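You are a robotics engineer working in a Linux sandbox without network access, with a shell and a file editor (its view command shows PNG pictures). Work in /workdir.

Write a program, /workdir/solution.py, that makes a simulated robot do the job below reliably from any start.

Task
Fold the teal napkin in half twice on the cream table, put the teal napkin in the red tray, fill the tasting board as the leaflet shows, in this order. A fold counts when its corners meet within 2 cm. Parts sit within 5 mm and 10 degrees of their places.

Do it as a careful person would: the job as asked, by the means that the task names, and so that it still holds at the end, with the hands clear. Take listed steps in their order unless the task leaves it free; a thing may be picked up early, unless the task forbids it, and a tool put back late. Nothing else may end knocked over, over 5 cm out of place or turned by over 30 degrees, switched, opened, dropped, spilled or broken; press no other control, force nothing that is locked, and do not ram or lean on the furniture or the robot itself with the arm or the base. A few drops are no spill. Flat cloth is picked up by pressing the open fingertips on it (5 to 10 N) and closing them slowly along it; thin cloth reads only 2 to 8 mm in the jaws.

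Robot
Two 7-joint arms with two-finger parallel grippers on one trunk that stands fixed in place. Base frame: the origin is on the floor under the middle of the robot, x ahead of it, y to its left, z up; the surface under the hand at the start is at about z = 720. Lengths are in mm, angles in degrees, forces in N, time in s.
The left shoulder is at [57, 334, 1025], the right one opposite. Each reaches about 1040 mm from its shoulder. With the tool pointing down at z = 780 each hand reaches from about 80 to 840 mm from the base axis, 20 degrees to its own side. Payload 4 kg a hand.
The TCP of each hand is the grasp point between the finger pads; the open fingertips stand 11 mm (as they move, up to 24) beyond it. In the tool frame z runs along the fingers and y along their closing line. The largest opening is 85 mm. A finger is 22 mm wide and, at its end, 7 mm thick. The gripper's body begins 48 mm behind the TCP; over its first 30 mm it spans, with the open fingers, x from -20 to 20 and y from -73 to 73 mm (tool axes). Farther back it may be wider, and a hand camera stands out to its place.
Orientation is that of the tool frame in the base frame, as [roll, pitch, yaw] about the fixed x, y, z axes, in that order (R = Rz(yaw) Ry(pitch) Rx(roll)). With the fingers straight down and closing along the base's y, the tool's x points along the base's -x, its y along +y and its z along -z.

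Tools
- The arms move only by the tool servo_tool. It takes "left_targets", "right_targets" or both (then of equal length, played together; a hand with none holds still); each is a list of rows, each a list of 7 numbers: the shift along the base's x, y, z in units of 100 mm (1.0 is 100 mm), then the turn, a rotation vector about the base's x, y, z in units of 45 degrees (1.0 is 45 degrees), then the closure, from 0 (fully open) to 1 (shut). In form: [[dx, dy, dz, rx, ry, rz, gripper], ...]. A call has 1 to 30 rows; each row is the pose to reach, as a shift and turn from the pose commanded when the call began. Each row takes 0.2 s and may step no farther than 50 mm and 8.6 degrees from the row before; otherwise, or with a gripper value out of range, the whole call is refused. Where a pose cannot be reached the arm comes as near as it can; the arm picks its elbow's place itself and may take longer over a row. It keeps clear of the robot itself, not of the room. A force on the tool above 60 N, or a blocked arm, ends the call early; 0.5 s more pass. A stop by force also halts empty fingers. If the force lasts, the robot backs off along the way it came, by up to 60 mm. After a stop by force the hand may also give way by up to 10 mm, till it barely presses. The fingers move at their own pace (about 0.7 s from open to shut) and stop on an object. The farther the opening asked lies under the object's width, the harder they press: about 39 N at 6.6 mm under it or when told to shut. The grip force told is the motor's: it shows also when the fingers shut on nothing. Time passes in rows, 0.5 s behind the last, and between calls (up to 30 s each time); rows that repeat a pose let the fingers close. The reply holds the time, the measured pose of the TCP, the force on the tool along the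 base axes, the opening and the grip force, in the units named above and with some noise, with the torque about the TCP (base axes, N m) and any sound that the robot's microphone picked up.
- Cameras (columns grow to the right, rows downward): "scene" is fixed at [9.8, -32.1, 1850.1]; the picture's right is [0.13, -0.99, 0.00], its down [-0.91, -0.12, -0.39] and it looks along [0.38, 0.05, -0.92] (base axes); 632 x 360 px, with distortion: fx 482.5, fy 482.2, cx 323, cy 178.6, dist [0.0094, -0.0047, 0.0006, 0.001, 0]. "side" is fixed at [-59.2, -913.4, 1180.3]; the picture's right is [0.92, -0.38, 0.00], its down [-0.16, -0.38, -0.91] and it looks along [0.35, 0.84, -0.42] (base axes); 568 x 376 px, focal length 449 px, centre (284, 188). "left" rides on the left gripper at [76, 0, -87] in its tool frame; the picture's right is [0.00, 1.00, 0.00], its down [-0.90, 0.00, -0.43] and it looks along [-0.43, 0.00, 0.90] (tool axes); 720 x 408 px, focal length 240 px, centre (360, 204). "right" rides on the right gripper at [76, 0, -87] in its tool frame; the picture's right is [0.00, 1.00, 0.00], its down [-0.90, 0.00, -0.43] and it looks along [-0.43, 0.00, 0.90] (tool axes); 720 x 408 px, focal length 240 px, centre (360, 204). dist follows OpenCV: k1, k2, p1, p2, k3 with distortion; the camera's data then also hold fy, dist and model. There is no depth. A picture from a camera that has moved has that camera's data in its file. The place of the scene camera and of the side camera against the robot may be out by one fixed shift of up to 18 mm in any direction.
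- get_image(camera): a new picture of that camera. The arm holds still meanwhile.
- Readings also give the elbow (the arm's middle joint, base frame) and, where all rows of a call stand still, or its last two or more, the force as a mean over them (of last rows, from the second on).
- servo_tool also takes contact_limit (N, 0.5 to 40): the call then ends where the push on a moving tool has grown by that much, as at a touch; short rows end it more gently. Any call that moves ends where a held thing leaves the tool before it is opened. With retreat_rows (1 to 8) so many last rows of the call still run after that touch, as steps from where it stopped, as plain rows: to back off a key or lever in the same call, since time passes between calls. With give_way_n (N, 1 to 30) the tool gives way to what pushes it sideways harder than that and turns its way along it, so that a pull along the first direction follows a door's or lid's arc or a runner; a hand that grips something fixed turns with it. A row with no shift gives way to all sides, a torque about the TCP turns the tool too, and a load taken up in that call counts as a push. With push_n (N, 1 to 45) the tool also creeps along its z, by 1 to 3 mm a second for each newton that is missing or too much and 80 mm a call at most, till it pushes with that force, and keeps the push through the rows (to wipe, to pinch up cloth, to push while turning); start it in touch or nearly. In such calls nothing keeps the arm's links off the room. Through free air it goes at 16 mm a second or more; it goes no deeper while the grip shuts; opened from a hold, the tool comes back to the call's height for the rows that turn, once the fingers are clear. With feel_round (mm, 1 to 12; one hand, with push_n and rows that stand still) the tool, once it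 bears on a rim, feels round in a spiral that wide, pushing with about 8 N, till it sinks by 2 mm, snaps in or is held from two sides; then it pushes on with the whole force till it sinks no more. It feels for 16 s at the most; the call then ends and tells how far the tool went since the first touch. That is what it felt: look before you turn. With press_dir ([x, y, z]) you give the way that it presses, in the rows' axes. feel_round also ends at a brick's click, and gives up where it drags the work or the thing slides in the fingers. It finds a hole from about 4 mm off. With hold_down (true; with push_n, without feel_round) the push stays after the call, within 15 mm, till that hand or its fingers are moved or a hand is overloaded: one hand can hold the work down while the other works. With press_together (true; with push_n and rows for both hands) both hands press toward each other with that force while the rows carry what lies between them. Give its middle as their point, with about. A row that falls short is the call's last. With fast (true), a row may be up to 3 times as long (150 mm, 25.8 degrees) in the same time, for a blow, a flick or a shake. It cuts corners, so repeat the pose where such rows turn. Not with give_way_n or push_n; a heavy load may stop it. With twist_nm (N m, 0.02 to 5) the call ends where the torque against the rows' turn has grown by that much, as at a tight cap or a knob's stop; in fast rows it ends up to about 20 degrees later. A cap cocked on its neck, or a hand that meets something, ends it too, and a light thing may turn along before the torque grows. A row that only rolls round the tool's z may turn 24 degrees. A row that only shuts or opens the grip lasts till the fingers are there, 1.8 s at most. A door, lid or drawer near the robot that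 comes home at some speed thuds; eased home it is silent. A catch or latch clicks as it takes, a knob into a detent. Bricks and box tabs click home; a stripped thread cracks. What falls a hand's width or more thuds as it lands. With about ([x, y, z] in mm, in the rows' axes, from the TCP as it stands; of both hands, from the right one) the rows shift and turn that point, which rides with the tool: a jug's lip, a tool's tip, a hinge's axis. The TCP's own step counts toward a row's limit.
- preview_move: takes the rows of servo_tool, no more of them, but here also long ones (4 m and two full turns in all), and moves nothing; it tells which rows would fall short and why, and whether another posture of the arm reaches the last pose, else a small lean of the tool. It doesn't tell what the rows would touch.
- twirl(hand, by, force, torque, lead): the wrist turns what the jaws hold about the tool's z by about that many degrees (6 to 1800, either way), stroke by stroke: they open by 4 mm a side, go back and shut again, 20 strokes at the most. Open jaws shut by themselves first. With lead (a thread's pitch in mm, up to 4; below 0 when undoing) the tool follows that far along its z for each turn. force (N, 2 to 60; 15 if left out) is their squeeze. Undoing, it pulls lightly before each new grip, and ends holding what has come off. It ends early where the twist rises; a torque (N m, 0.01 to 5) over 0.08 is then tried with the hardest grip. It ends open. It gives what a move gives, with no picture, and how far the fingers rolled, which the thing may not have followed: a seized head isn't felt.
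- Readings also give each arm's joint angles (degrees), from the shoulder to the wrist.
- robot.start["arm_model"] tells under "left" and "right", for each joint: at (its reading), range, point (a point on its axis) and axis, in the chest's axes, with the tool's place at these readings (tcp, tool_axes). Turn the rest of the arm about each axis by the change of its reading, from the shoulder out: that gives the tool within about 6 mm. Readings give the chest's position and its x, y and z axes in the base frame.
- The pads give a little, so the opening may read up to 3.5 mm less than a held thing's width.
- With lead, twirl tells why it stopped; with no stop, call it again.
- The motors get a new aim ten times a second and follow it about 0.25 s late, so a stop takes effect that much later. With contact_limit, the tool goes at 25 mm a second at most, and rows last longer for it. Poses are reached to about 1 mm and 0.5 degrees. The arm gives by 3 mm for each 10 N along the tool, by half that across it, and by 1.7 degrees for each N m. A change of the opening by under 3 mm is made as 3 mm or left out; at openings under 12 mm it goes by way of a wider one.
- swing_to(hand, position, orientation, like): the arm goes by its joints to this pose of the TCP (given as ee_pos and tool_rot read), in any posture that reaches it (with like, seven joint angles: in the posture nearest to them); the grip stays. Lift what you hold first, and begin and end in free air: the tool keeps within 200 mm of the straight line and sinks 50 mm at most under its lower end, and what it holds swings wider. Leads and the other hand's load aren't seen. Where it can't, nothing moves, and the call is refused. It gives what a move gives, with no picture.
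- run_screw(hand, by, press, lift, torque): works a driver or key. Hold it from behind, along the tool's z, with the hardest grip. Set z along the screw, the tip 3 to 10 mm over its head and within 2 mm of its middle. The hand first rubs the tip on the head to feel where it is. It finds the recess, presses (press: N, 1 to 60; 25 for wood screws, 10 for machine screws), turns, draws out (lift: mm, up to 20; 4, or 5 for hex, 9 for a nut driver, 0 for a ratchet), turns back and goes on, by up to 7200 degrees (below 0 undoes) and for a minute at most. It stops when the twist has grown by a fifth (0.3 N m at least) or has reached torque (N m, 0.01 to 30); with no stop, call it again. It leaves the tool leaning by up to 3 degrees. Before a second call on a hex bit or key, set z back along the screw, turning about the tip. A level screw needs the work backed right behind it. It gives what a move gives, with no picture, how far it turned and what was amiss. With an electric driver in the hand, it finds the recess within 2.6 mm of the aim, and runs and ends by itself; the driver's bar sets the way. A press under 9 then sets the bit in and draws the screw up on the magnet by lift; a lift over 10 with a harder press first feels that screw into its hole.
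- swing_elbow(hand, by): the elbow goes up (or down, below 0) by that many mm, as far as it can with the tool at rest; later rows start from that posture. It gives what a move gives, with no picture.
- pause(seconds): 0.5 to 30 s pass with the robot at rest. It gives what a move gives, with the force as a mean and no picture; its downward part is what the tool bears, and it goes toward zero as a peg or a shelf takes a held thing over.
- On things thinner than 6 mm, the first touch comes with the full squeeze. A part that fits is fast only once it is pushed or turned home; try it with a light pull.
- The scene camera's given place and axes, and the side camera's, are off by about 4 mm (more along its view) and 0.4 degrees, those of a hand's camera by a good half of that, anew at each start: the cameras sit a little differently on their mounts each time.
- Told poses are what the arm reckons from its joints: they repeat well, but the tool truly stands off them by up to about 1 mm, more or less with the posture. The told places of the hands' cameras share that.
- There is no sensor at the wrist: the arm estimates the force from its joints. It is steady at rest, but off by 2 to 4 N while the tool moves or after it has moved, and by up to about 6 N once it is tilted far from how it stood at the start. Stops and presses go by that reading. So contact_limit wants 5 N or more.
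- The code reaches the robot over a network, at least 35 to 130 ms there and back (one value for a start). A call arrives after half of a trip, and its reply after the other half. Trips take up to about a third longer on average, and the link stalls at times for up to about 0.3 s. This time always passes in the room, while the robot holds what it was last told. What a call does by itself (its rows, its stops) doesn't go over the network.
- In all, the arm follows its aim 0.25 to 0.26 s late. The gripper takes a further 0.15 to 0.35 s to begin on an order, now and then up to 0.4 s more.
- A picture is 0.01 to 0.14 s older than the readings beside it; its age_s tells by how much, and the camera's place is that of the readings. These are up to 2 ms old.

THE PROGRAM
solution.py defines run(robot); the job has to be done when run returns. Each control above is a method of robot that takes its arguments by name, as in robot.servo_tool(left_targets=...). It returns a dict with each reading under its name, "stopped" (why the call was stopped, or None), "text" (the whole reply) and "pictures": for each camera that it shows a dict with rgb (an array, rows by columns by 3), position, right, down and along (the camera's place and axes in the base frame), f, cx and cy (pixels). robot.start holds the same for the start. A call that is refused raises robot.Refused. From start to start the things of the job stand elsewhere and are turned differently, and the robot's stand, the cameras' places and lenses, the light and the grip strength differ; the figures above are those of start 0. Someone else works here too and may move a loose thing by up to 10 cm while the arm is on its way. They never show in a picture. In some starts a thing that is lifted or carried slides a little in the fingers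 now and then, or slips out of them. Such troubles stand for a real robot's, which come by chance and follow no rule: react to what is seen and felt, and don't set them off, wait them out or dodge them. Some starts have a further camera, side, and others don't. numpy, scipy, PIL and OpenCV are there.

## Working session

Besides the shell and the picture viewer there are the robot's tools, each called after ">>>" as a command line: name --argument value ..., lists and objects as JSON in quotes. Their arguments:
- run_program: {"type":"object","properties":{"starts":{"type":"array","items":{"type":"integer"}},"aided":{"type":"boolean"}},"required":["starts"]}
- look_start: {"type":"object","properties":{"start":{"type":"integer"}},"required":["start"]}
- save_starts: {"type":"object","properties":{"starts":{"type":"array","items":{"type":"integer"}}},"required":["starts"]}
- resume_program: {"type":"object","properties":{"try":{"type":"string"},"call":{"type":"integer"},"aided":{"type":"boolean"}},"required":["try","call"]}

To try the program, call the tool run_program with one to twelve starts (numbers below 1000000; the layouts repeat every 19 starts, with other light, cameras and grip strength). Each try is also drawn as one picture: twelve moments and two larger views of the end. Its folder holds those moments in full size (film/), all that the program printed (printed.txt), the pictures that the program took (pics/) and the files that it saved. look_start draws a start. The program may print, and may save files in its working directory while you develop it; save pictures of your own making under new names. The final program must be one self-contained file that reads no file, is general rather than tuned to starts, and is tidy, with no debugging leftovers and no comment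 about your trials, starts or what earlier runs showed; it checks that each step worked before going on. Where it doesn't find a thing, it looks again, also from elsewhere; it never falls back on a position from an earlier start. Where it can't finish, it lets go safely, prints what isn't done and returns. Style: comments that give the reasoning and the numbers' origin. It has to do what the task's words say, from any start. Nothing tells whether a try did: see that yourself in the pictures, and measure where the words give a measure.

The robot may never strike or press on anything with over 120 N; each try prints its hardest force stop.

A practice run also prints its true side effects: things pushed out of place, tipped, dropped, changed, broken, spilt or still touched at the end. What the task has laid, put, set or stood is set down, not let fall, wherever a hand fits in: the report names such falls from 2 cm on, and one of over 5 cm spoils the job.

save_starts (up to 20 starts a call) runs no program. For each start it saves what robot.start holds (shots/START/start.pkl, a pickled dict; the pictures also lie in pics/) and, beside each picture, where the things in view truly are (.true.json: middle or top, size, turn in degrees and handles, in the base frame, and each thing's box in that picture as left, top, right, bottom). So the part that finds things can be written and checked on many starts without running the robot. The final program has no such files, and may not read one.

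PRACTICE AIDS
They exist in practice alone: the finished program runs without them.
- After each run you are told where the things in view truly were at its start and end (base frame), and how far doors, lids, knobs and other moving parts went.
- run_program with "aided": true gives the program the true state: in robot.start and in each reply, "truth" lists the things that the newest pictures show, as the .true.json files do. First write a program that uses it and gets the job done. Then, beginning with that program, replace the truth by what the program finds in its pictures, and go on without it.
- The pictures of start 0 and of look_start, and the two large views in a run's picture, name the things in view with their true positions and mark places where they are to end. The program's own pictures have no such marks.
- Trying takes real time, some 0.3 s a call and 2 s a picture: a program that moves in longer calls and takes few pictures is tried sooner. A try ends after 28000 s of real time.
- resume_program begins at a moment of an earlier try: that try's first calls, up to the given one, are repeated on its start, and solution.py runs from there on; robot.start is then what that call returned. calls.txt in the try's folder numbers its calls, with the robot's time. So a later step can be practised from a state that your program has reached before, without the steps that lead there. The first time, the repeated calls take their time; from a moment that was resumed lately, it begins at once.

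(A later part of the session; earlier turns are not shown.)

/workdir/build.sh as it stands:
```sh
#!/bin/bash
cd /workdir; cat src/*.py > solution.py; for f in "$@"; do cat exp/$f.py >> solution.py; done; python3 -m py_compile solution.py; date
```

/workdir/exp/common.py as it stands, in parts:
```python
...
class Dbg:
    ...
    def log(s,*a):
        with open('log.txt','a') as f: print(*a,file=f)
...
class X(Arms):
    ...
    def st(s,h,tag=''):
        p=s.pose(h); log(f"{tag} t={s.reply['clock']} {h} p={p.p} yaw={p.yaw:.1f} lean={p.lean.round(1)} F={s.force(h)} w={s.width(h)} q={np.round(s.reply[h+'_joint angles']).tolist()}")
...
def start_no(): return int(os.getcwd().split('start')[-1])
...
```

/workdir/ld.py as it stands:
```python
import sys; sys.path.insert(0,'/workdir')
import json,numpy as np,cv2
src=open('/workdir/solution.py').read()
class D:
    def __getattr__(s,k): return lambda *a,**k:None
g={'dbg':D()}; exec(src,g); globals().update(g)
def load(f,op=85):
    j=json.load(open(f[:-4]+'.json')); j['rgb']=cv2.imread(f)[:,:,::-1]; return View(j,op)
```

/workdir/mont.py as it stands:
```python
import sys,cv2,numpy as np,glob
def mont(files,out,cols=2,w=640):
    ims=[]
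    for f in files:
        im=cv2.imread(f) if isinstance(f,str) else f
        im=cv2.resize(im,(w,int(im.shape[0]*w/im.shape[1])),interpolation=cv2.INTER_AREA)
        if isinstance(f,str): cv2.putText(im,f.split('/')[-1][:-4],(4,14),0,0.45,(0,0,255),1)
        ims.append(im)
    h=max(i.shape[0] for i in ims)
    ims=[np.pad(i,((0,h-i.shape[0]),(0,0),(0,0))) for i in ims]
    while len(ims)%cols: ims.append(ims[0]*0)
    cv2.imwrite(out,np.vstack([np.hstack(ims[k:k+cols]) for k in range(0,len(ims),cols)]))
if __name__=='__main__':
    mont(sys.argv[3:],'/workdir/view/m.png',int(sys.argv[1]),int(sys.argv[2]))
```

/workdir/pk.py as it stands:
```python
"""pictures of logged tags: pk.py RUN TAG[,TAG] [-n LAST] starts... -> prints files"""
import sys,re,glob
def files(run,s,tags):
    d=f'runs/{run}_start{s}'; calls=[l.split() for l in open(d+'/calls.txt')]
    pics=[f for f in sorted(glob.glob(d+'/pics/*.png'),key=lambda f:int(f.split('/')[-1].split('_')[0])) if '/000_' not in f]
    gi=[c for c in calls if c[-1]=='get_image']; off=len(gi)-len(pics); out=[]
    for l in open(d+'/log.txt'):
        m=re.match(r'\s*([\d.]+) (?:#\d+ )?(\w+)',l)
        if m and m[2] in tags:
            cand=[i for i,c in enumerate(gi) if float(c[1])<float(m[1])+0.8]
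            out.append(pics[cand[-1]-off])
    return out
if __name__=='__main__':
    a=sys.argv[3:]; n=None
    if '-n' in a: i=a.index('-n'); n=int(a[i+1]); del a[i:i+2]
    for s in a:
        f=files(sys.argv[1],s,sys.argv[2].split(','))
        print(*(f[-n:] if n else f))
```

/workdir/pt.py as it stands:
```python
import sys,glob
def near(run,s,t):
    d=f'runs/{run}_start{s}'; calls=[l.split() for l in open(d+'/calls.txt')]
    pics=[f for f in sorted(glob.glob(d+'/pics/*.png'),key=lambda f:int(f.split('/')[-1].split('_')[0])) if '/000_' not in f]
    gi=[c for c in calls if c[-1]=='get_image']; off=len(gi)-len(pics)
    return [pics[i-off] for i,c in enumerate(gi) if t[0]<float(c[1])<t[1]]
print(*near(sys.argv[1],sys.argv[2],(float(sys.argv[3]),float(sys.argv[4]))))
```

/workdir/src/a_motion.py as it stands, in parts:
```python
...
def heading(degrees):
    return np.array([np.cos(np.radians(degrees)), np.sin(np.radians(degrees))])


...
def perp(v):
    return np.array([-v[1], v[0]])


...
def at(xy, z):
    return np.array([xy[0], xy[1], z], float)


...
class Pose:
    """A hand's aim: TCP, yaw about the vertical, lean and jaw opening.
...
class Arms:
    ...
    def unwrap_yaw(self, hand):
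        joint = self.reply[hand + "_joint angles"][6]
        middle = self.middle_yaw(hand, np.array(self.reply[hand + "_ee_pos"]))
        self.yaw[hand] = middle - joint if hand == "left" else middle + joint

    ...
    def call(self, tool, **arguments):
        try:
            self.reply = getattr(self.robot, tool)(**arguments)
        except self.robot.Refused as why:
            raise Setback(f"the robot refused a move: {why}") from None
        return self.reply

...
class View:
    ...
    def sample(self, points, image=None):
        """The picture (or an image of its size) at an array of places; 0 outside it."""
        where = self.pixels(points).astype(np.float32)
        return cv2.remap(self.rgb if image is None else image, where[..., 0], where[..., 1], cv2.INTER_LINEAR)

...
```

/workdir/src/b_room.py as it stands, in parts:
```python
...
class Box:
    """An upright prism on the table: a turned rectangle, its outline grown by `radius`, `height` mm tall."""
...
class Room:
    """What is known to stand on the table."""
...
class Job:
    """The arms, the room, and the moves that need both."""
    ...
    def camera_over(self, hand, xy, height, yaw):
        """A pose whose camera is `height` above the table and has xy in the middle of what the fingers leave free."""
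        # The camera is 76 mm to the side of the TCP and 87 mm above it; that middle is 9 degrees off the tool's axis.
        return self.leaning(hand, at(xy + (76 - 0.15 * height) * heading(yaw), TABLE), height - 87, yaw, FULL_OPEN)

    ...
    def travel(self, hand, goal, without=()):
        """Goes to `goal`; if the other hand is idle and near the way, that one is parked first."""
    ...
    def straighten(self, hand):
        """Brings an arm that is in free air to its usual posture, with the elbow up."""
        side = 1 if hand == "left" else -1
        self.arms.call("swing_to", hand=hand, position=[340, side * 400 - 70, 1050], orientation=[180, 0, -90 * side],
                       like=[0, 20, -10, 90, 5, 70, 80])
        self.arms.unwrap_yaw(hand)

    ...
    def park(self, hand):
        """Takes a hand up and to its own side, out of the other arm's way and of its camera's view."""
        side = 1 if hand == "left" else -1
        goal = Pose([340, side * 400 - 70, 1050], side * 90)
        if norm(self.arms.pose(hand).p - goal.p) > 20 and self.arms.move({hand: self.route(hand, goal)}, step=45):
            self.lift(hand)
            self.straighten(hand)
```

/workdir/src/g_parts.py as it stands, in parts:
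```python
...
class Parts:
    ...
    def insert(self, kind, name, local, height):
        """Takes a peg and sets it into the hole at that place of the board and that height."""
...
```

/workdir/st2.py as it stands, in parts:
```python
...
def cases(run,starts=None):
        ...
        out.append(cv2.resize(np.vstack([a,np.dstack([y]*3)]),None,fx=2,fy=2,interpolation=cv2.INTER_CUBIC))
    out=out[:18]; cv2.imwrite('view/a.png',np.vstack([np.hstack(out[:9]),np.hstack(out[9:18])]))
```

View /workdir/view/a.png

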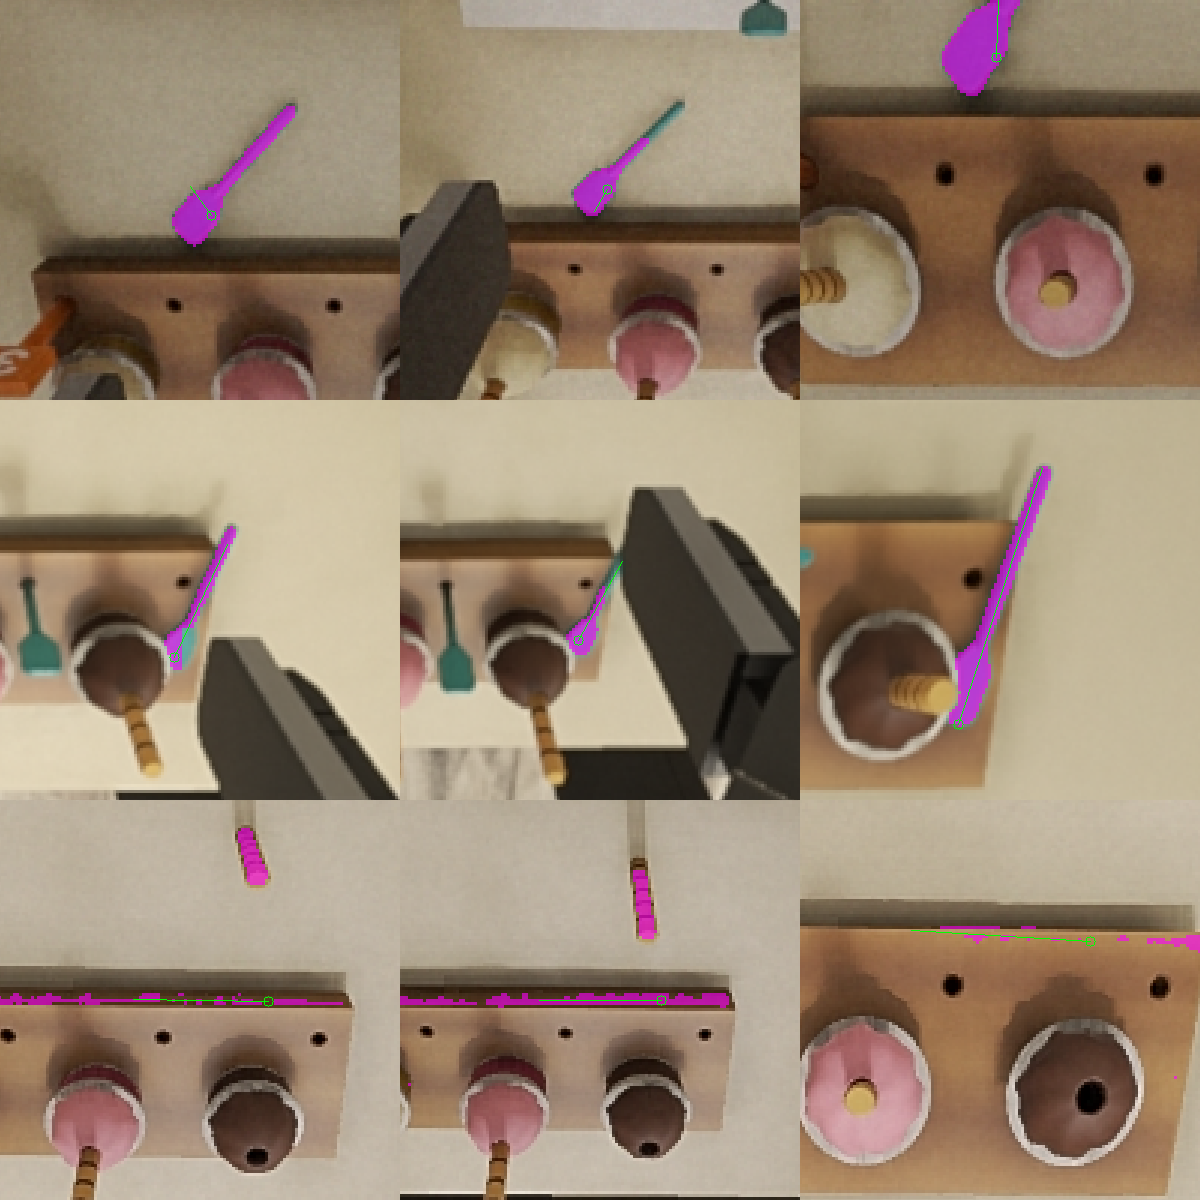

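```bash
cd /workdir; sed -i 's/out=out\[:18\];/out=(out+out)[:18];/' st2.py; python3 st2.py
```

```text
(no output)
```

View /workdir/view/a.png

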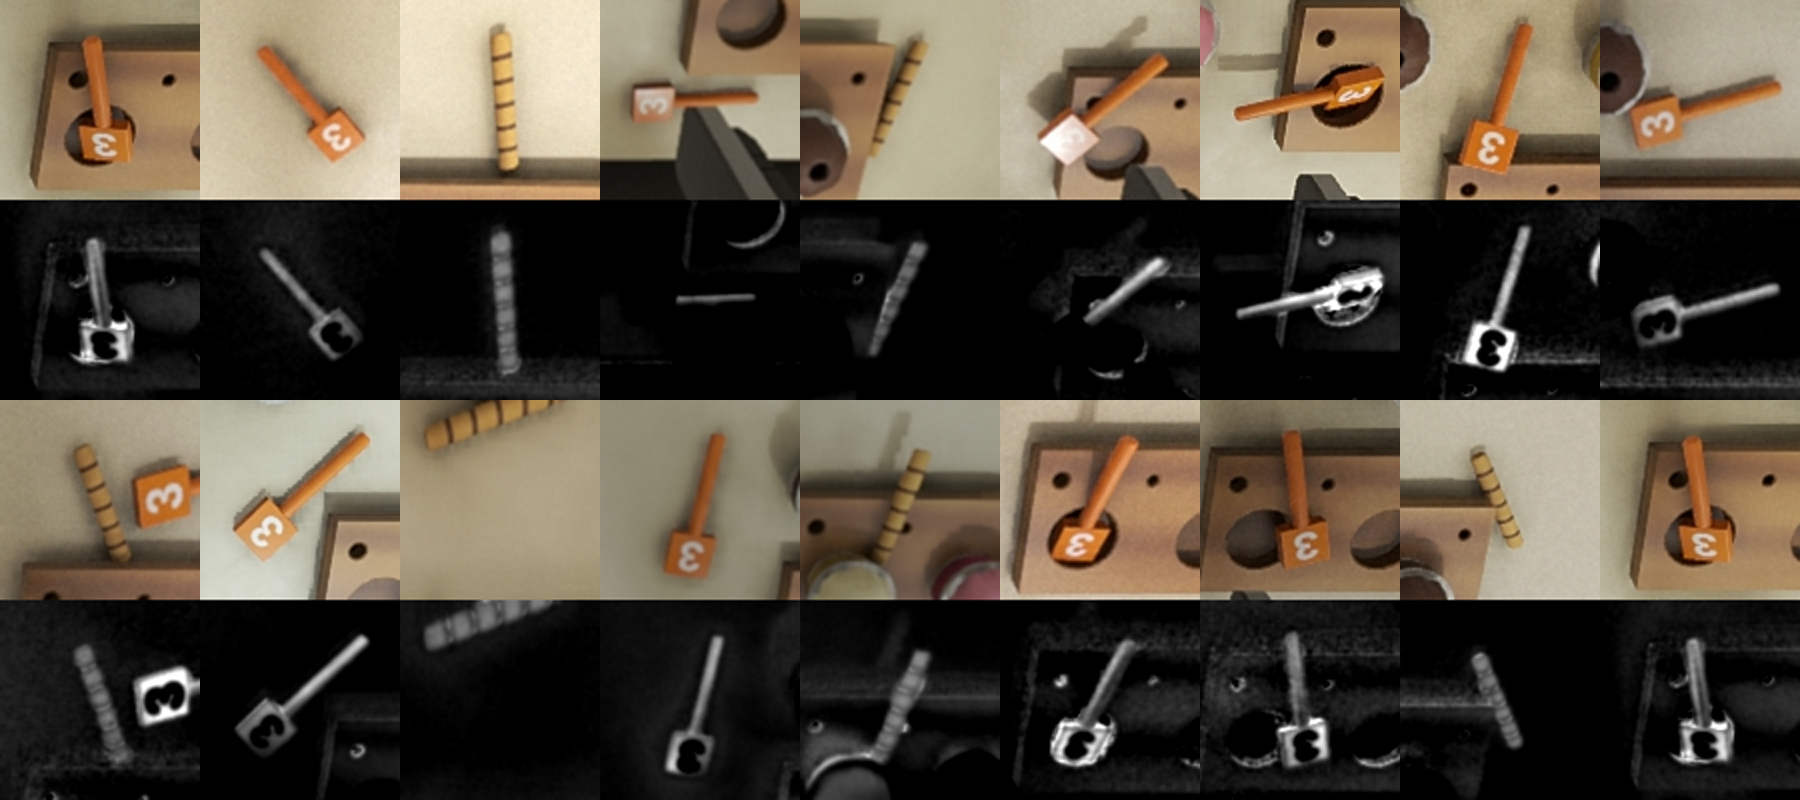

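```bash
cd /workdir; python3 - <<'EOF'
import pickle
s=pickle.load(open('shots/0/start.pkl','rb')); m=s['arm_model']
for j in m['left']['joints'] if 'joints' in m['left'] else m['left']: print(j)
print({k:v for k,v in m['left'].items() if k!='joints'})
EOF
sed -n '/STEP chocolate/,/STEP wafer in vanilla/p' runs/071_start1955/log.txt | cut -c1-170; sed -n '/414.7 #296/,/459.2/p' runs/071_start1952/log.txt | cut -c1-200; sed -n '/STEP wafer in vanilla/,/266.8/p' runs/071_start1959/log.txt | cut -c1-170
python3 - <<'EOF'
import sys; sys.path.insert(0,'/workdir')
from st2 import *
out=[]
for c in cases('071',[1951,1952,1958,1961]):
    if c['kind']=='wafer' and c['h']==290 and c['tilt']==90:
        a=at(heading(c['yaw']+90),0); u,w=np.meshgrid(np.arange(-12,12,.15),np.arange(-45,45,.15))
        for f in c['files']:
            v=load(f); out.append(v.sample(c['true']+w[...,None]*a+u[...,None]*at(perp(a),0))[...,::-1])
cv2.imwrite('view/a.png',np.hstack(out[:12]))
EOF
python3 mont.py 3 600 $(python3 pt.py 071 1955 195 250 | cut -d' ' -f1-9)
```

```text
at
range
point
axis
slides
tcp
tool_axes
{'at': [-34.04, 33.88, -69.58, 92.77, 32.45, 76.44, 139.74], 'range': [[-175.0, 175.0], [-126.0, 126.0], [-175.0, 175.0], [2.0, 145.0], [-175.0, 175.0], [-117.0, 117.0], [-175.0, 175.0]], 'point': [[60.0, 330.0, -128.4], [57.0, 334.5, 0.0], [150.6, 405.4, 174.7], [244.9, 466.4, 352.6], [396.6, 330.7, 307.1], [475.0, 264.0, 282.3], [474.8, 263.7, 114.8]], 'axis': [[0.0, 0.0, -1.0], [-0.5598, 0.8287, 0.0], [0.462, 0.3121, 0.8302], [0.4494, 0.7247, -0.5224], [0.7414, -0.6288, -0.2344], [0.6466, 0.7628, -0.0009], [-0.0005, -0.0008, -1.0]], 'slides': [False, False, False, False, False, False, False], 'tcp': [474.8, 263.6, -27.2], 'tool_axes': [[-1.0, 0.0004, 0.0005], [0.0004, 1.0, -0.0008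], [-0.0005, -0.0008, -1.0]]}
STEP chocolate taster 185.4
  found chocolate 0.83 [604. 344.] err [0.3 3. ] 
187.6 #123 AIM chocolate taster [0.4 2.3]
   192.3 gripped foot [604.1 343.1 720. ] true [604 342 720] tilt 0 yaw -65.0 w 48.3 19.0 F [-0. -1.  2.]
STOP servo_tool stopped in row 14 (left hand): the held thing left the tool; the commanded pose is now the measured one
SETBACK stopped in row 14 (left hand): the held thing left the tool; the commanded pose is now the measured one
   196.9 LOST true [463 106 715] tilt 56 yaw -61.0 w 45.3 0.1 F [-1.  1.  1.]
  found chocolate 0.57 [516. 225.] err [ 53.  118.6] 
  found board 0.85 [483. 176.] err [2.1 0.8] 0.4
  found board 4.00 [482. 175.] err [0.9 0.2] 0.4
  found chocolate 0.47 [517. 210.] err [ 54.3 104. ] 
SETBACK the chocolate was not where it had been
   212.9 LOST true [463 106 715] tilt 56 yaw -61.0 w 70.4 0.1 F [-1.  0.  2.]
  found chocolate 0.59 [463. 129.] err [-0.4 23.1] 
  found board 0.86 [481. 176.] err [-0.4  0.6] 0.8
  found board 4.00 [482. 175.] err [0.9 0.3] 0.8
  found chocolate 0.61 [470. 137.] err [ 7.2 31.1] 
228.3 #158 AIM chocolate taster [ 5.7 30.2]
   232.9 gripped foot [468.6 136.2 740. ] true [456 102 717] tilt 37 yaw -28.0 w 45.5 0.8 F [ 0. -1.  3.]
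SETBACK the fingers missed the part
   232.9 LOST true [456 102 717] tilt 37 yaw -28.0 w 45.5 0.8 F [ 0. -1.  3.]
  found chocolate 0.62 [468. 104.] err [9.2 6.2] 
  found board 0.85 [478. 175.] err [1.4 0.8] 1.2
  found board 4.00 [478. 175.] err [1.4 1.2] 1.2
  found chocolate 0.63 [472.  98.] err [13.2 -0. ] 
249.1 #176 AIM chocolate taster [13.3  3.9]
   254.4 gripped foot [471.9 101.3 726. ] true [464 104 717] tilt 33 yaw -32.0 w 52.9 31.5 F [-3. -2.  3.]
SETBACK the fingers missed the part
GIVEUP chocolate taster: the fingers missed the part
STEP wafer in vanilla 257.4
414.7 #296 STRAY spoon 290 fit 0.43 [448. 429. 724.] tilt 90 head 90 across 179 err [-0.  -0.1  0.7] true tilt 90 yaw 180.0
  found rack 1.01 [547. 230.] err [-0.3 -1.7] -0.4
  slot [547.16666667 231.03333333 749.        ]
422.5 #299 AIM spoon [-0.  -0.1]
   428.0 gripped foot [448.4 384.9 723. ] true [449 429 718] tilt 90 yaw -180.0 w 5.9 40.8 F [ 2. -1.  2.]
STOP servo_tool stopped in row 4 (left hand): the held thing left the tool; the commanded pose is now the measured one
TEXT 430.5 ['heard: thud[[165.0, 731.0, 951.0], [66.0, -341.0, 1445.0]]']
TEXT 434.8 ['left hand out of reach, approached as far as the arm can: row 17 (row 17: joint 1, 6 at its end (1 is at the shoulder); short by 5.0 mm and 2.0 degrees)[[430.0, 348.0, 1226.0], [66.0, -34
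TEXT 437.2 ['left hand out of reach, approached as far as the arm can: row 1 (row 1: joint 1, 6 at its end (1 is at the shoulder); short by 5.0 mm and 2.0 degrees)[[429.0, 349.0, 1226.0], [66.0, -341.
SETBACK the arm fell short of its aim
   437.2 LOST true [455 414 719] tilt 90 yaw 169.0 w 0.0 33.3 F [-1. -0. -1.]
  found rack 1.01 [548. 232.] err [ 0.6 -0.3] -0.0
  found board 0.83 [333. 225.] err [ 2.7 -0.2] 0.3
  found board 2.00 [331. 224.] err [ 0.7 -0.9] 0.3
459.2 #326 STRAY spoon 290 fit 0.82 [456. 413. 726.] tilt 90 head 79 across 169 err [ 0.8 -0.7  2.6] true tilt 90 yaw 169.0
STEP wafer in vanilla 229.3
  found rack 0.99 [696. 287.] err [0.  2.2] -0.3
234.1 #148 AIM wafer [0.9 2.2]
   238.8 gripped foot [696.8 327.2 727. ] true [697 325 727] tilt 0 yaw -91.0 w 7.2 14.6 F [-1.  0.  1.]
   242.1 foot [ 0.6 -1.8] w 6.1 foot [580.8 314.9 820.3] true [581 313 820] tilt 1 yaw -90.0 w 7.2 14.0 F [0. 1. 0.]
TEXT 244.3 ['heard: thud[[287.0, 283.0, 1376.0], [67.0, -340.0, 1445.0]]']
DROP wafer 0.4 [538. 333. 820.]
SETBACK drop
   244.3 LOST true [525 337 738] tilt 90 yaw -102.0 w 30.0 0.0 F [-0. -1.  1.] heard: thud
  found rack 0.97 [696. 285.] err [-0.4  0.4] -0.3
  found board 0.88 [484. 276.] err [2.8 1.2] -0.2
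  found board 4.00 [482. 275.] err [ 0.8 -0.2] -0.2
266.8 #174 STRAY wafer 290 fit 3.14 [552. 452. 726.] tilt 91 head -177 across -87 err [ 27.5 114.5 -18.6] true tilt 90 yaw -102.0
```

View /workdir/view/a.png

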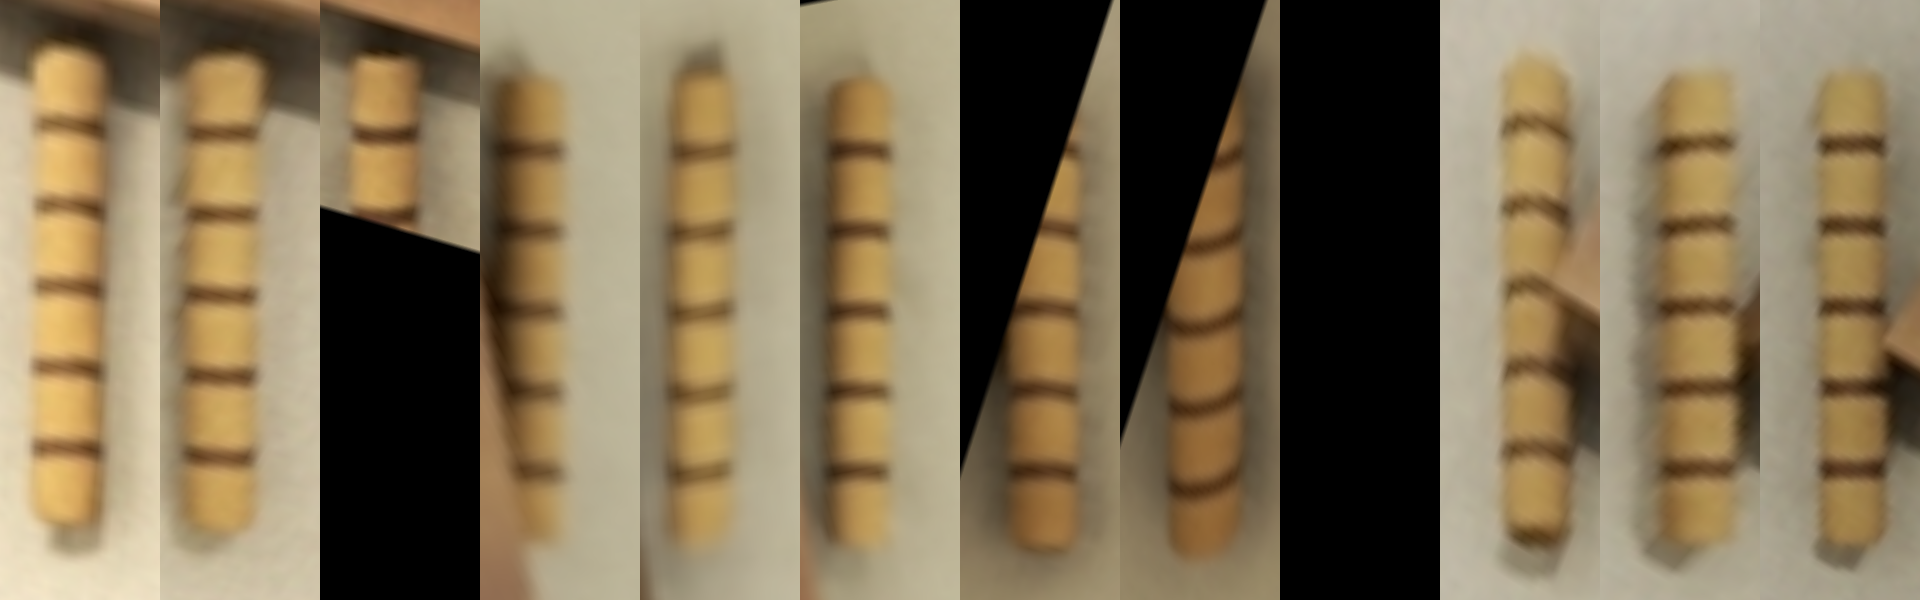

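View /workdir/view/m.png

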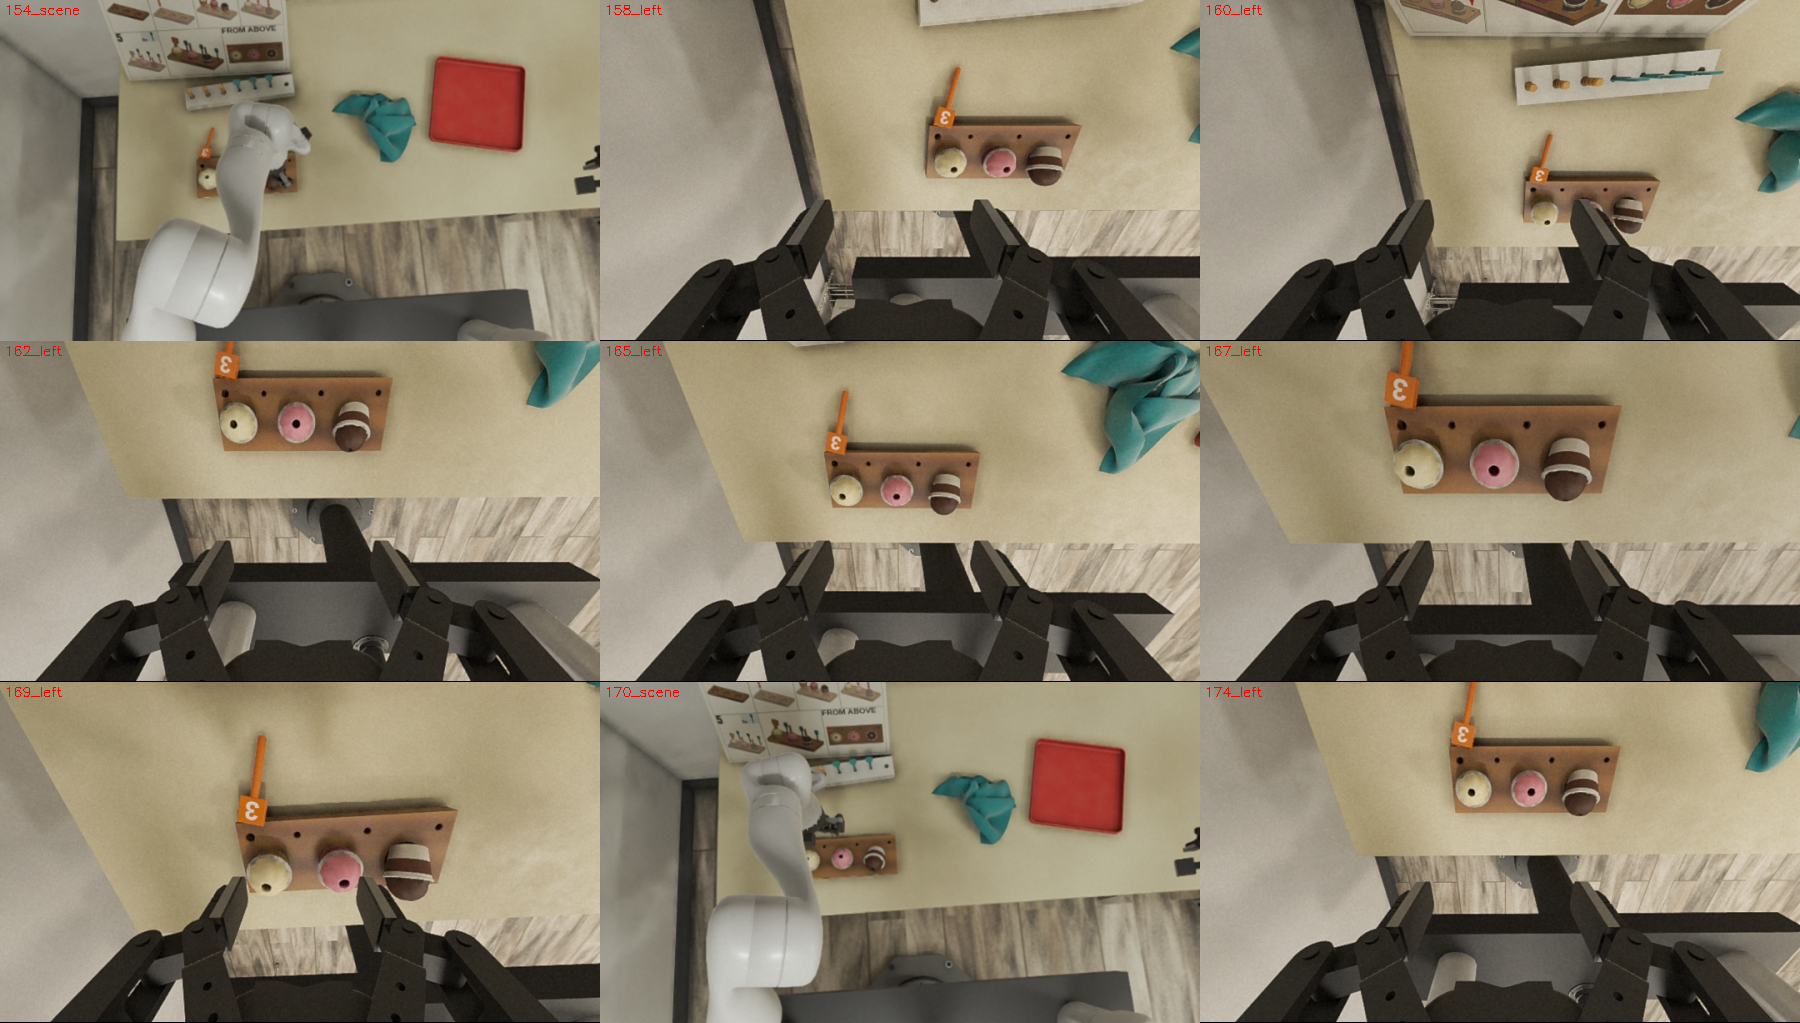

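```bash
cd /workdir; cat > exp/e15.py <<'EOF'
def run(robot):
    a=X(robot); job=Job(a,Room()); room=job.room; room.table=Box((505,0),0,(610,1290),0)
    job.straighten('left'); job.park('right'); a.st('left','park')
    k=start_no()
    pl=np.array([(360,217),(339,146),(429,308),(403,214)][k%4])
    def views(h):
        for aside in ((0.1, 0.42), (0.1, -0.42), (-0.24, 0)):
            try: job.travel('left',job.camera_over('left',pl+h*np.array(aside),h,180))
            except Setback as e: log('SETB',e)
            a.st('left',f'{h} {aside}'); log('    elbow',a.reply['left_elbow'])
    for h in (290,440,470,290,530): views(h)
    job.travel('left',Pose([450,250,920],90)); a.st('left','work')
    for pos in ([450,250,920],[450,250,1000],[340,330,1050]):
        try:
            a.call('swing_to',hand='left',position=pos,orientation=[180,0,-90],like=[0,20,-10,90,5,70,80]); a.unwrap_yaw('left'); a.st('left','swung'); log(a.reply['text'][:200]); break
        except Setback as e: log(e)
EOF
./build.sh common e15
```

```text
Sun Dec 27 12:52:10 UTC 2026
```

>>> run_program --starts '[0,19]' --aided true

```text
start 0: the program ran to its end; ended at 53 s after 19 calls; force stops 0; side effects: none; picture: runs/072_start0/film.png
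truly, at the start (base frame, mm): teal napkin middle [493.0, -136.0, 740.0], its own corners [[496.0, -26.0, 721.0], [550.0, -143.0, 739.0], [552.0, -195.0, 721.0], [437.0, -163.0, 721.0]], 21% lying open; cream table top [505.0, -100.0, 720.0], turned -90.0 degrees; red tray top [384.0, -403.0, 724.0], turned -84.0 degrees; vanilla taster middle [428.0, 224.0, 750.0], turned 161.0 degrees; wafer roll middle [557.0, 356.0, 762.0], turned -95.0 degrees; gelato spoon middle [547.0, 237.0, 771.0], turned -95.0 degrees; strawberry taster middle [460.0, 82.0, 750.0], turned -44.0 degrees; wafer roll middle [554.0, 317.0, 762.0], turned -95.0 degrees; gelato spoon middle [543.0, 197.0, 771.0], turned -95.0 degrees; chocolate taster middle [466.0, 393.0, 750.0], turned 99.0 degrees; wafer roll middle [550.0, 277.0, 762.0], turned -95.0 degrees; gelato spoon middle [540.0, 157.0, 771.0], turned -95.0 degrees; table number middle [536.0, 117.0, 771.0], turned -95.0 degrees; garnish rack middle [547.0, 237.0, 734.0], turned -95.0 degrees; tasting leaflet middle [699.0, 310.0, 853.0], turned -90.0 degrees; tasting board middle [330.0, 225.0, 730.0], turned -90.0 degrees
truly, at the end (base frame, mm): teal napkin middle [493.0, -136.0, 740.0], its own corners [[496.0, -26.0, 721.0], [550.0, -143.0, 739.0], [552.0, -195.0, 721.0], [437.0, -163.0, 721.0]], 21% lying open; cream table top [505.0, -100.0, 720.0], turned -90.0 degrees; red tray top [384.0, -403.0, 724.0], turned -84.0 degrees; vanilla taster middle [428.0, 224.0, 750.0], turned 161.0 degrees; wafer roll middle [557.0, 356.0, 762.0], turned -95.0 degrees; gelato spoon middle [547.0, 237.0, 771.0], turned -95.0 degrees; strawberry taster middle [460.0, 82.0, 750.0], turned -44.0 degrees; wafer roll middle [554.0,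 317.0, 762.0], turned -95.0 degrees; gelato spoon middle [543.0, 197.0, 771.0], turned -95.0 degrees; chocolate taster middle [466.0, 393.0, 750.0], turned 99.0 degrees; wafer roll middle [550.0, 277.0, 762.0], turned -95.0 degrees; gelato spoon middle [540.0, 157.0, 771.0], turned -95.0 degrees; table number middle [536.0, 117.0, 771.0], turned -95.0 degrees; garnish rack middle [547.0, 237.0, 734.0], turned -95.0 degrees; tasting board middle [330.0, 225.0, 730.0], turned -90.0 degrees; tasting leaflet middle [699.0, 310.0, 853.0], turned -90.0 degrees

start 19: the program ran to its end; ended at 54 s after 19 calls; force stops 0; side effects: none; picture: runs/072_start19/film.png
truly, at the start (base frame, mm): teal napkin middle [493.0, -136.0, 740.0], its own corners [[496.0, -26.0, 721.0], [550.0, -143.0, 739.0], [552.0, -195.0, 721.0], [437.0, -163.0, 721.0]], 21% lying open; cream table top [505.0, -100.0, 720.0], turned -90.0 degrees; red tray top [384.0, -403.0, 724.0], turned -84.0 degrees; vanilla taster middle [428.0, 224.0, 750.0], turned 161.0 degrees; wafer roll middle [557.0, 356.0, 762.0], turned -95.0 degrees; gelato spoon middle [547.0, 237.0, 771.0], turned -95.0 degrees; strawberry taster middle [460.0, 82.0, 750.0], turned -44.0 degrees; wafer roll middle [554.0, 317.0, 762.0], turned -95.0 degrees; gelato spoon middle [543.0, 197.0, 771.0], turned -95.0 degrees; chocolate taster middle [466.0, 393.0, 750.0], turned 99.0 degrees; wafer roll middle [550.0, 277.0, 762.0], turned -95.0 degrees; gelato spoon middle [540.0, 157.0, 771.0], turned -95.0 degrees; table number middle [536.0, 117.0, 771.0], turned -95.0 degrees; garnish rack middle [547.0, 237.0, 734.0], turned -95.0 degrees; tasting board middle [330.0, 225.0, 730.0], turned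 -90.0 degrees; tasting leaflet middle [699.0, 310.0, 853.0], turned -90.0 degrees
truly, at the end (base frame, mm): teal napkin middle [493.0, -136.0, 740.0], its own corners [[496.0, -26.0, 721.0], [550.0, -143.0, 739.0], [552.0, -195.0, 721.0], [437.0, -163.0, 721.0]], 21% lying open; cream table top [505.0, -100.0, 720.0], turned -90.0 degrees; red tray top [384.0, -403.0, 724.0], turned -84.0 degrees; vanilla taster middle [428.0, 224.0, 750.0], turned 161.0 degrees; wafer roll middle [557.0, 356.0, 762.0], turned -95.0 degrees; gelato spoon middle [547.0, 237.0, 771.0], turned -95.0 degrees; strawberry taster middle [460.0, 82.0, 750.0], turned -44.0 degrees; wafer roll middle [554.0, 317.0, 762.0], turned -95.0 degrees; gelato spoon middle [543.0, 197.0, 771.0], turned -95.0 degrees; chocolate taster middle [466.0, 393.0, 750.0], turned 99.0 degrees; wafer roll middle [550.0, 277.0, 762.0], turned -95.0 degrees; gelato spoon middle [540.0, 157.0, 771.0], turned -95.0 degrees; table number middle [536.0, 117.0, 771.0], turned -95.0 degrees; garnish rack middle [547.0, 237.0, 734.0], turned -95.0 degrees; tasting board middle [330.0, 225.0, 730.0], turned -90.0 degrees; tasting leaflet middle [699.0, 310.0, 853.0], turned -90.0 degrees
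```

```bash
cd /workdir; for s in 0 19; do grep -v "elbow" runs/072_start$s/log.txt | sed 's/left p=/ /; s/lean=.*q=/q=/' | cut -c1-200; done
```

```text
park t=7.1  [ 339.9  329.5 1050.3] yaw=89.9 q=[-17.0, -3.0, -16.0, 108.0, -1.0, 74.0, 91.0]
290 (0.1, 0.42) t=11.1  [356.8 339.2 923. ] yaw=180.0 q=[-16.0, 9.0, -16.0, 122.0, 3.0, 49.0, -2.0]
290 (0.1, -0.42) t=13.2  [355.5  94.7 922. ] yaw=180.1 q=[19.0, 20.0, -26.0, 109.0, 12.0, 53.0, -50.0]
290 (-0.24, 0) t=15.2  [258.4 217.7 924.1] yaw=180.2 q=[4.0, 0.0, -25.0, 132.0, 0.0, 48.0, -29.0]
440 (0.1, 0.42) t=17.9  [ 394.5  402.2 1072.6] yaw=180.1 q=[-11.0, 5.0, 2.0, 97.0, -0.0, 79.0, 13.0]
440 (0.1, -0.42) t=20.7  [ 393.6   31.3 1072.6] yaw=179.7 q=[29.0, 20.0, -19.0, 78.0, 6.0, 83.0, -47.0]
440 (-0.24, 0) t=22.9  [ 244.1  217.4 1073.3] yaw=180.1 q=[16.0, -13.0, -11.0, 112.0, -2.0, 80.0, -27.0]
470 (0.1, 0.42) t=25.1  [ 402.2  415.3 1103.3] yaw=180.1 q=[0.0, 5.0, 16.0, 91.0, -1.0, 84.0, 16.0]
470 (0.1, -0.42) t=27.9  [ 401.    18.6 1102.7] yaw=179.7 q=[38.0, 21.0, -7.0, 71.0, 3.0, 89.0, -44.0]
470 (-0.24, 0) t=30.0  [ 241.9  217.3 1102.7] yaw=180.2 q=[28.0, -14.0, -2.0, 108.0, -1.0, 86.0, -30.0]
290 (0.1, 0.42) t=32.5  [356.6 339.2 923.3] yaw=180.1 q=[14.0, 8.0, 18.0, 123.0, -3.0, 49.0, 6.0]
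290 (0.1, -0.42) t=34.7  [356.5  94.4 922.9] yaw=179.7 q=[45.0, 18.0, 9.0, 110.0, -3.0, 52.0, -35.0]
290 (-0.24, 0) t=36.5  [257.4 217.4 922.8] yaw=180.1 q=[40.0, -1.0, 11.0, 134.0, 0.0, 47.0, -30.0]
530 (0.1, 0.42) t=40.0  [ 416.7  439.8 1163.5] yaw=179.9 q=[17.0, 9.0, 43.0, 77.0, -6.0, 96.0, 24.0]
530 (0.1, -0.42) t=43.0  [ 416.    -6.2 1162.7] yaw=180.0 q=[56.0, 26.0, 26.0, 52.0, -12.0, 104.0, -35.0]
530 (-0.24, 0) t=45.4  [ 236.9  217.2 1163. ] yaw=180.0 q=[65.0, -16.0, 21.0, 98.0, 6.0, 98.0, -44.0]
work t=50.0  [450.3 250.7 919.6] yaw=90.2 q=[44.0, 24.0, 45.0, 108.0, -20.0, 56.0, 100.0]
swung t=53.5  [449.4 250.1 920.1] yaw=89.9 q=[-1.0, 22.0, -16.0, 106.0, 7.0, 54.0, 72.0]
clock: 53.5
left_ee_pos: [449.4, 250.1, 920.1]
left_tool_rot: [179.8, -0.1, -90.1]
left_wrist_force: [0.9, -0.1, 0.7]
left_moment: [-0.25, 0.06, 0.0]
left_grip_width: 85.2
left_finger_force: 0.2
left_
park t=7.5  [ 340.1  330.1 1050.3] yaw=89.9 q=[-20.0, -3.0, -18.0, 108.0, -1.0, 74.0, 92.0]
290 (0.1, 0.42) t=11.5  [400.2 335.5 922.5] yaw=180.0 q=[-14.0, 15.0, -15.0, 116.0, 4.0, 50.0, -4.0]
290 (0.1, -0.42) t=13.7  [398.6  91.9 923.1] yaw=180.0 q=[19.0, 24.0, -22.0, 103.0, 10.0, 55.0, -45.0]
290 (-0.24, 0) t=15.6  [300.5 214.6 923.2] yaw=180.0 q=[5.0, 6.0, -21.0, 127.0, 3.0, 48.0, -28.0]
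440 (0.1, 0.42) t=18.4  [ 437.8  399.3 1072.8] yaw=180.1 q=[-12.0, 10.0, -2.0, 90.0, 0.0, 80.0, 10.0]
440 (0.1, -0.42) t=21.2  [ 435.7   28.4 1072.8] yaw=180.0 q=[29.0, 25.0, -16.0, 71.0, 7.0, 85.0, -44.0]
440 (-0.24, 0) t=23.4  [ 288.3  214.2 1073. ] yaw=180.1 q=[15.0, -7.0, -10.0, 108.0, -1.0, 79.0, -25.0]
470 (0.1, 0.42) t=25.6  [ 444.7  411.8 1102.7] yaw=179.9 q=[-4.0, 11.0, 11.0, 84.0, -2.0, 85.0, 14.0]
470 (0.1, -0.42) t=28.5  [ 444.5   15.8 1103.7] yaw=179.9 q=[36.0, 26.0, -6.0, 62.0, 3.0, 92.0, -41.0]
470 (-0.24, 0) t=30.7  [ 284.9  214.2 1102.9] yaw=179.9 q=[25.0, -8.0, -1.0, 104.0, -1.0, 85.0, -26.0]
290 (0.1, 0.42) t=33.3  [399.  336.6 923. ] yaw=180.2 q=[10.0, 13.0, 14.0, 117.0, -4.0, 50.0, 6.0]
290 (0.1, -0.42) t=35.5  [398.9  91.3 922.7] yaw=180.2 q=[38.0, 22.0, 5.0, 103.0, -2.0, 55.0, -33.0]
290 (-0.24, 0) t=37.3  [300.9 214.9 923. ] yaw=179.7 q=[31.0, 4.0, 6.0, 128.0, -1.0, 48.0, -24.0]
530 (0.1, 0.42) t=40.8  [ 460.4  436.6 1163.1] yaw=180.0 q=[8.0, 15.0, 32.0, 70.0, -8.0, 98.0, 23.0]
530 (0.1, -0.42) t=44.0  [ 459.3   -9.6 1163.2] yaw=180.0 q=[47.0, 32.0, 18.0, 41.0, -10.0, 108.0, -35.0]
530 (-0.24, 0) t=46.4  [ 279.1  214.5 1162.4] yaw=180.0 q=[48.0, -10.0, 16.0, 94.0, 3.0, 96.0, -32.0]
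work t=51.0  [449.9 249.8 920.8] yaw=90.0 q=[34.0, 22.0, 30.0, 107.0, -13.0, 54.0, 92.0]
swung t=54.0  [449.5 250.6 919.8] yaw=90.0 q=[-1.0, 22.0, -16.0, 106.0, 8.0, 53.0, 71.0]
clock: 54.0
left_ee_pos: [449.5, 250.6, 919.8]
left_tool_rot: [179.9, 0.2, -90.0]
left_wrist_force: [-0.3, 0.1, -1.0]
left_moment: [-0.11, 0.02, 0.06]
left_grip_width: 85.3
left_finger_force: 0.0
left
```

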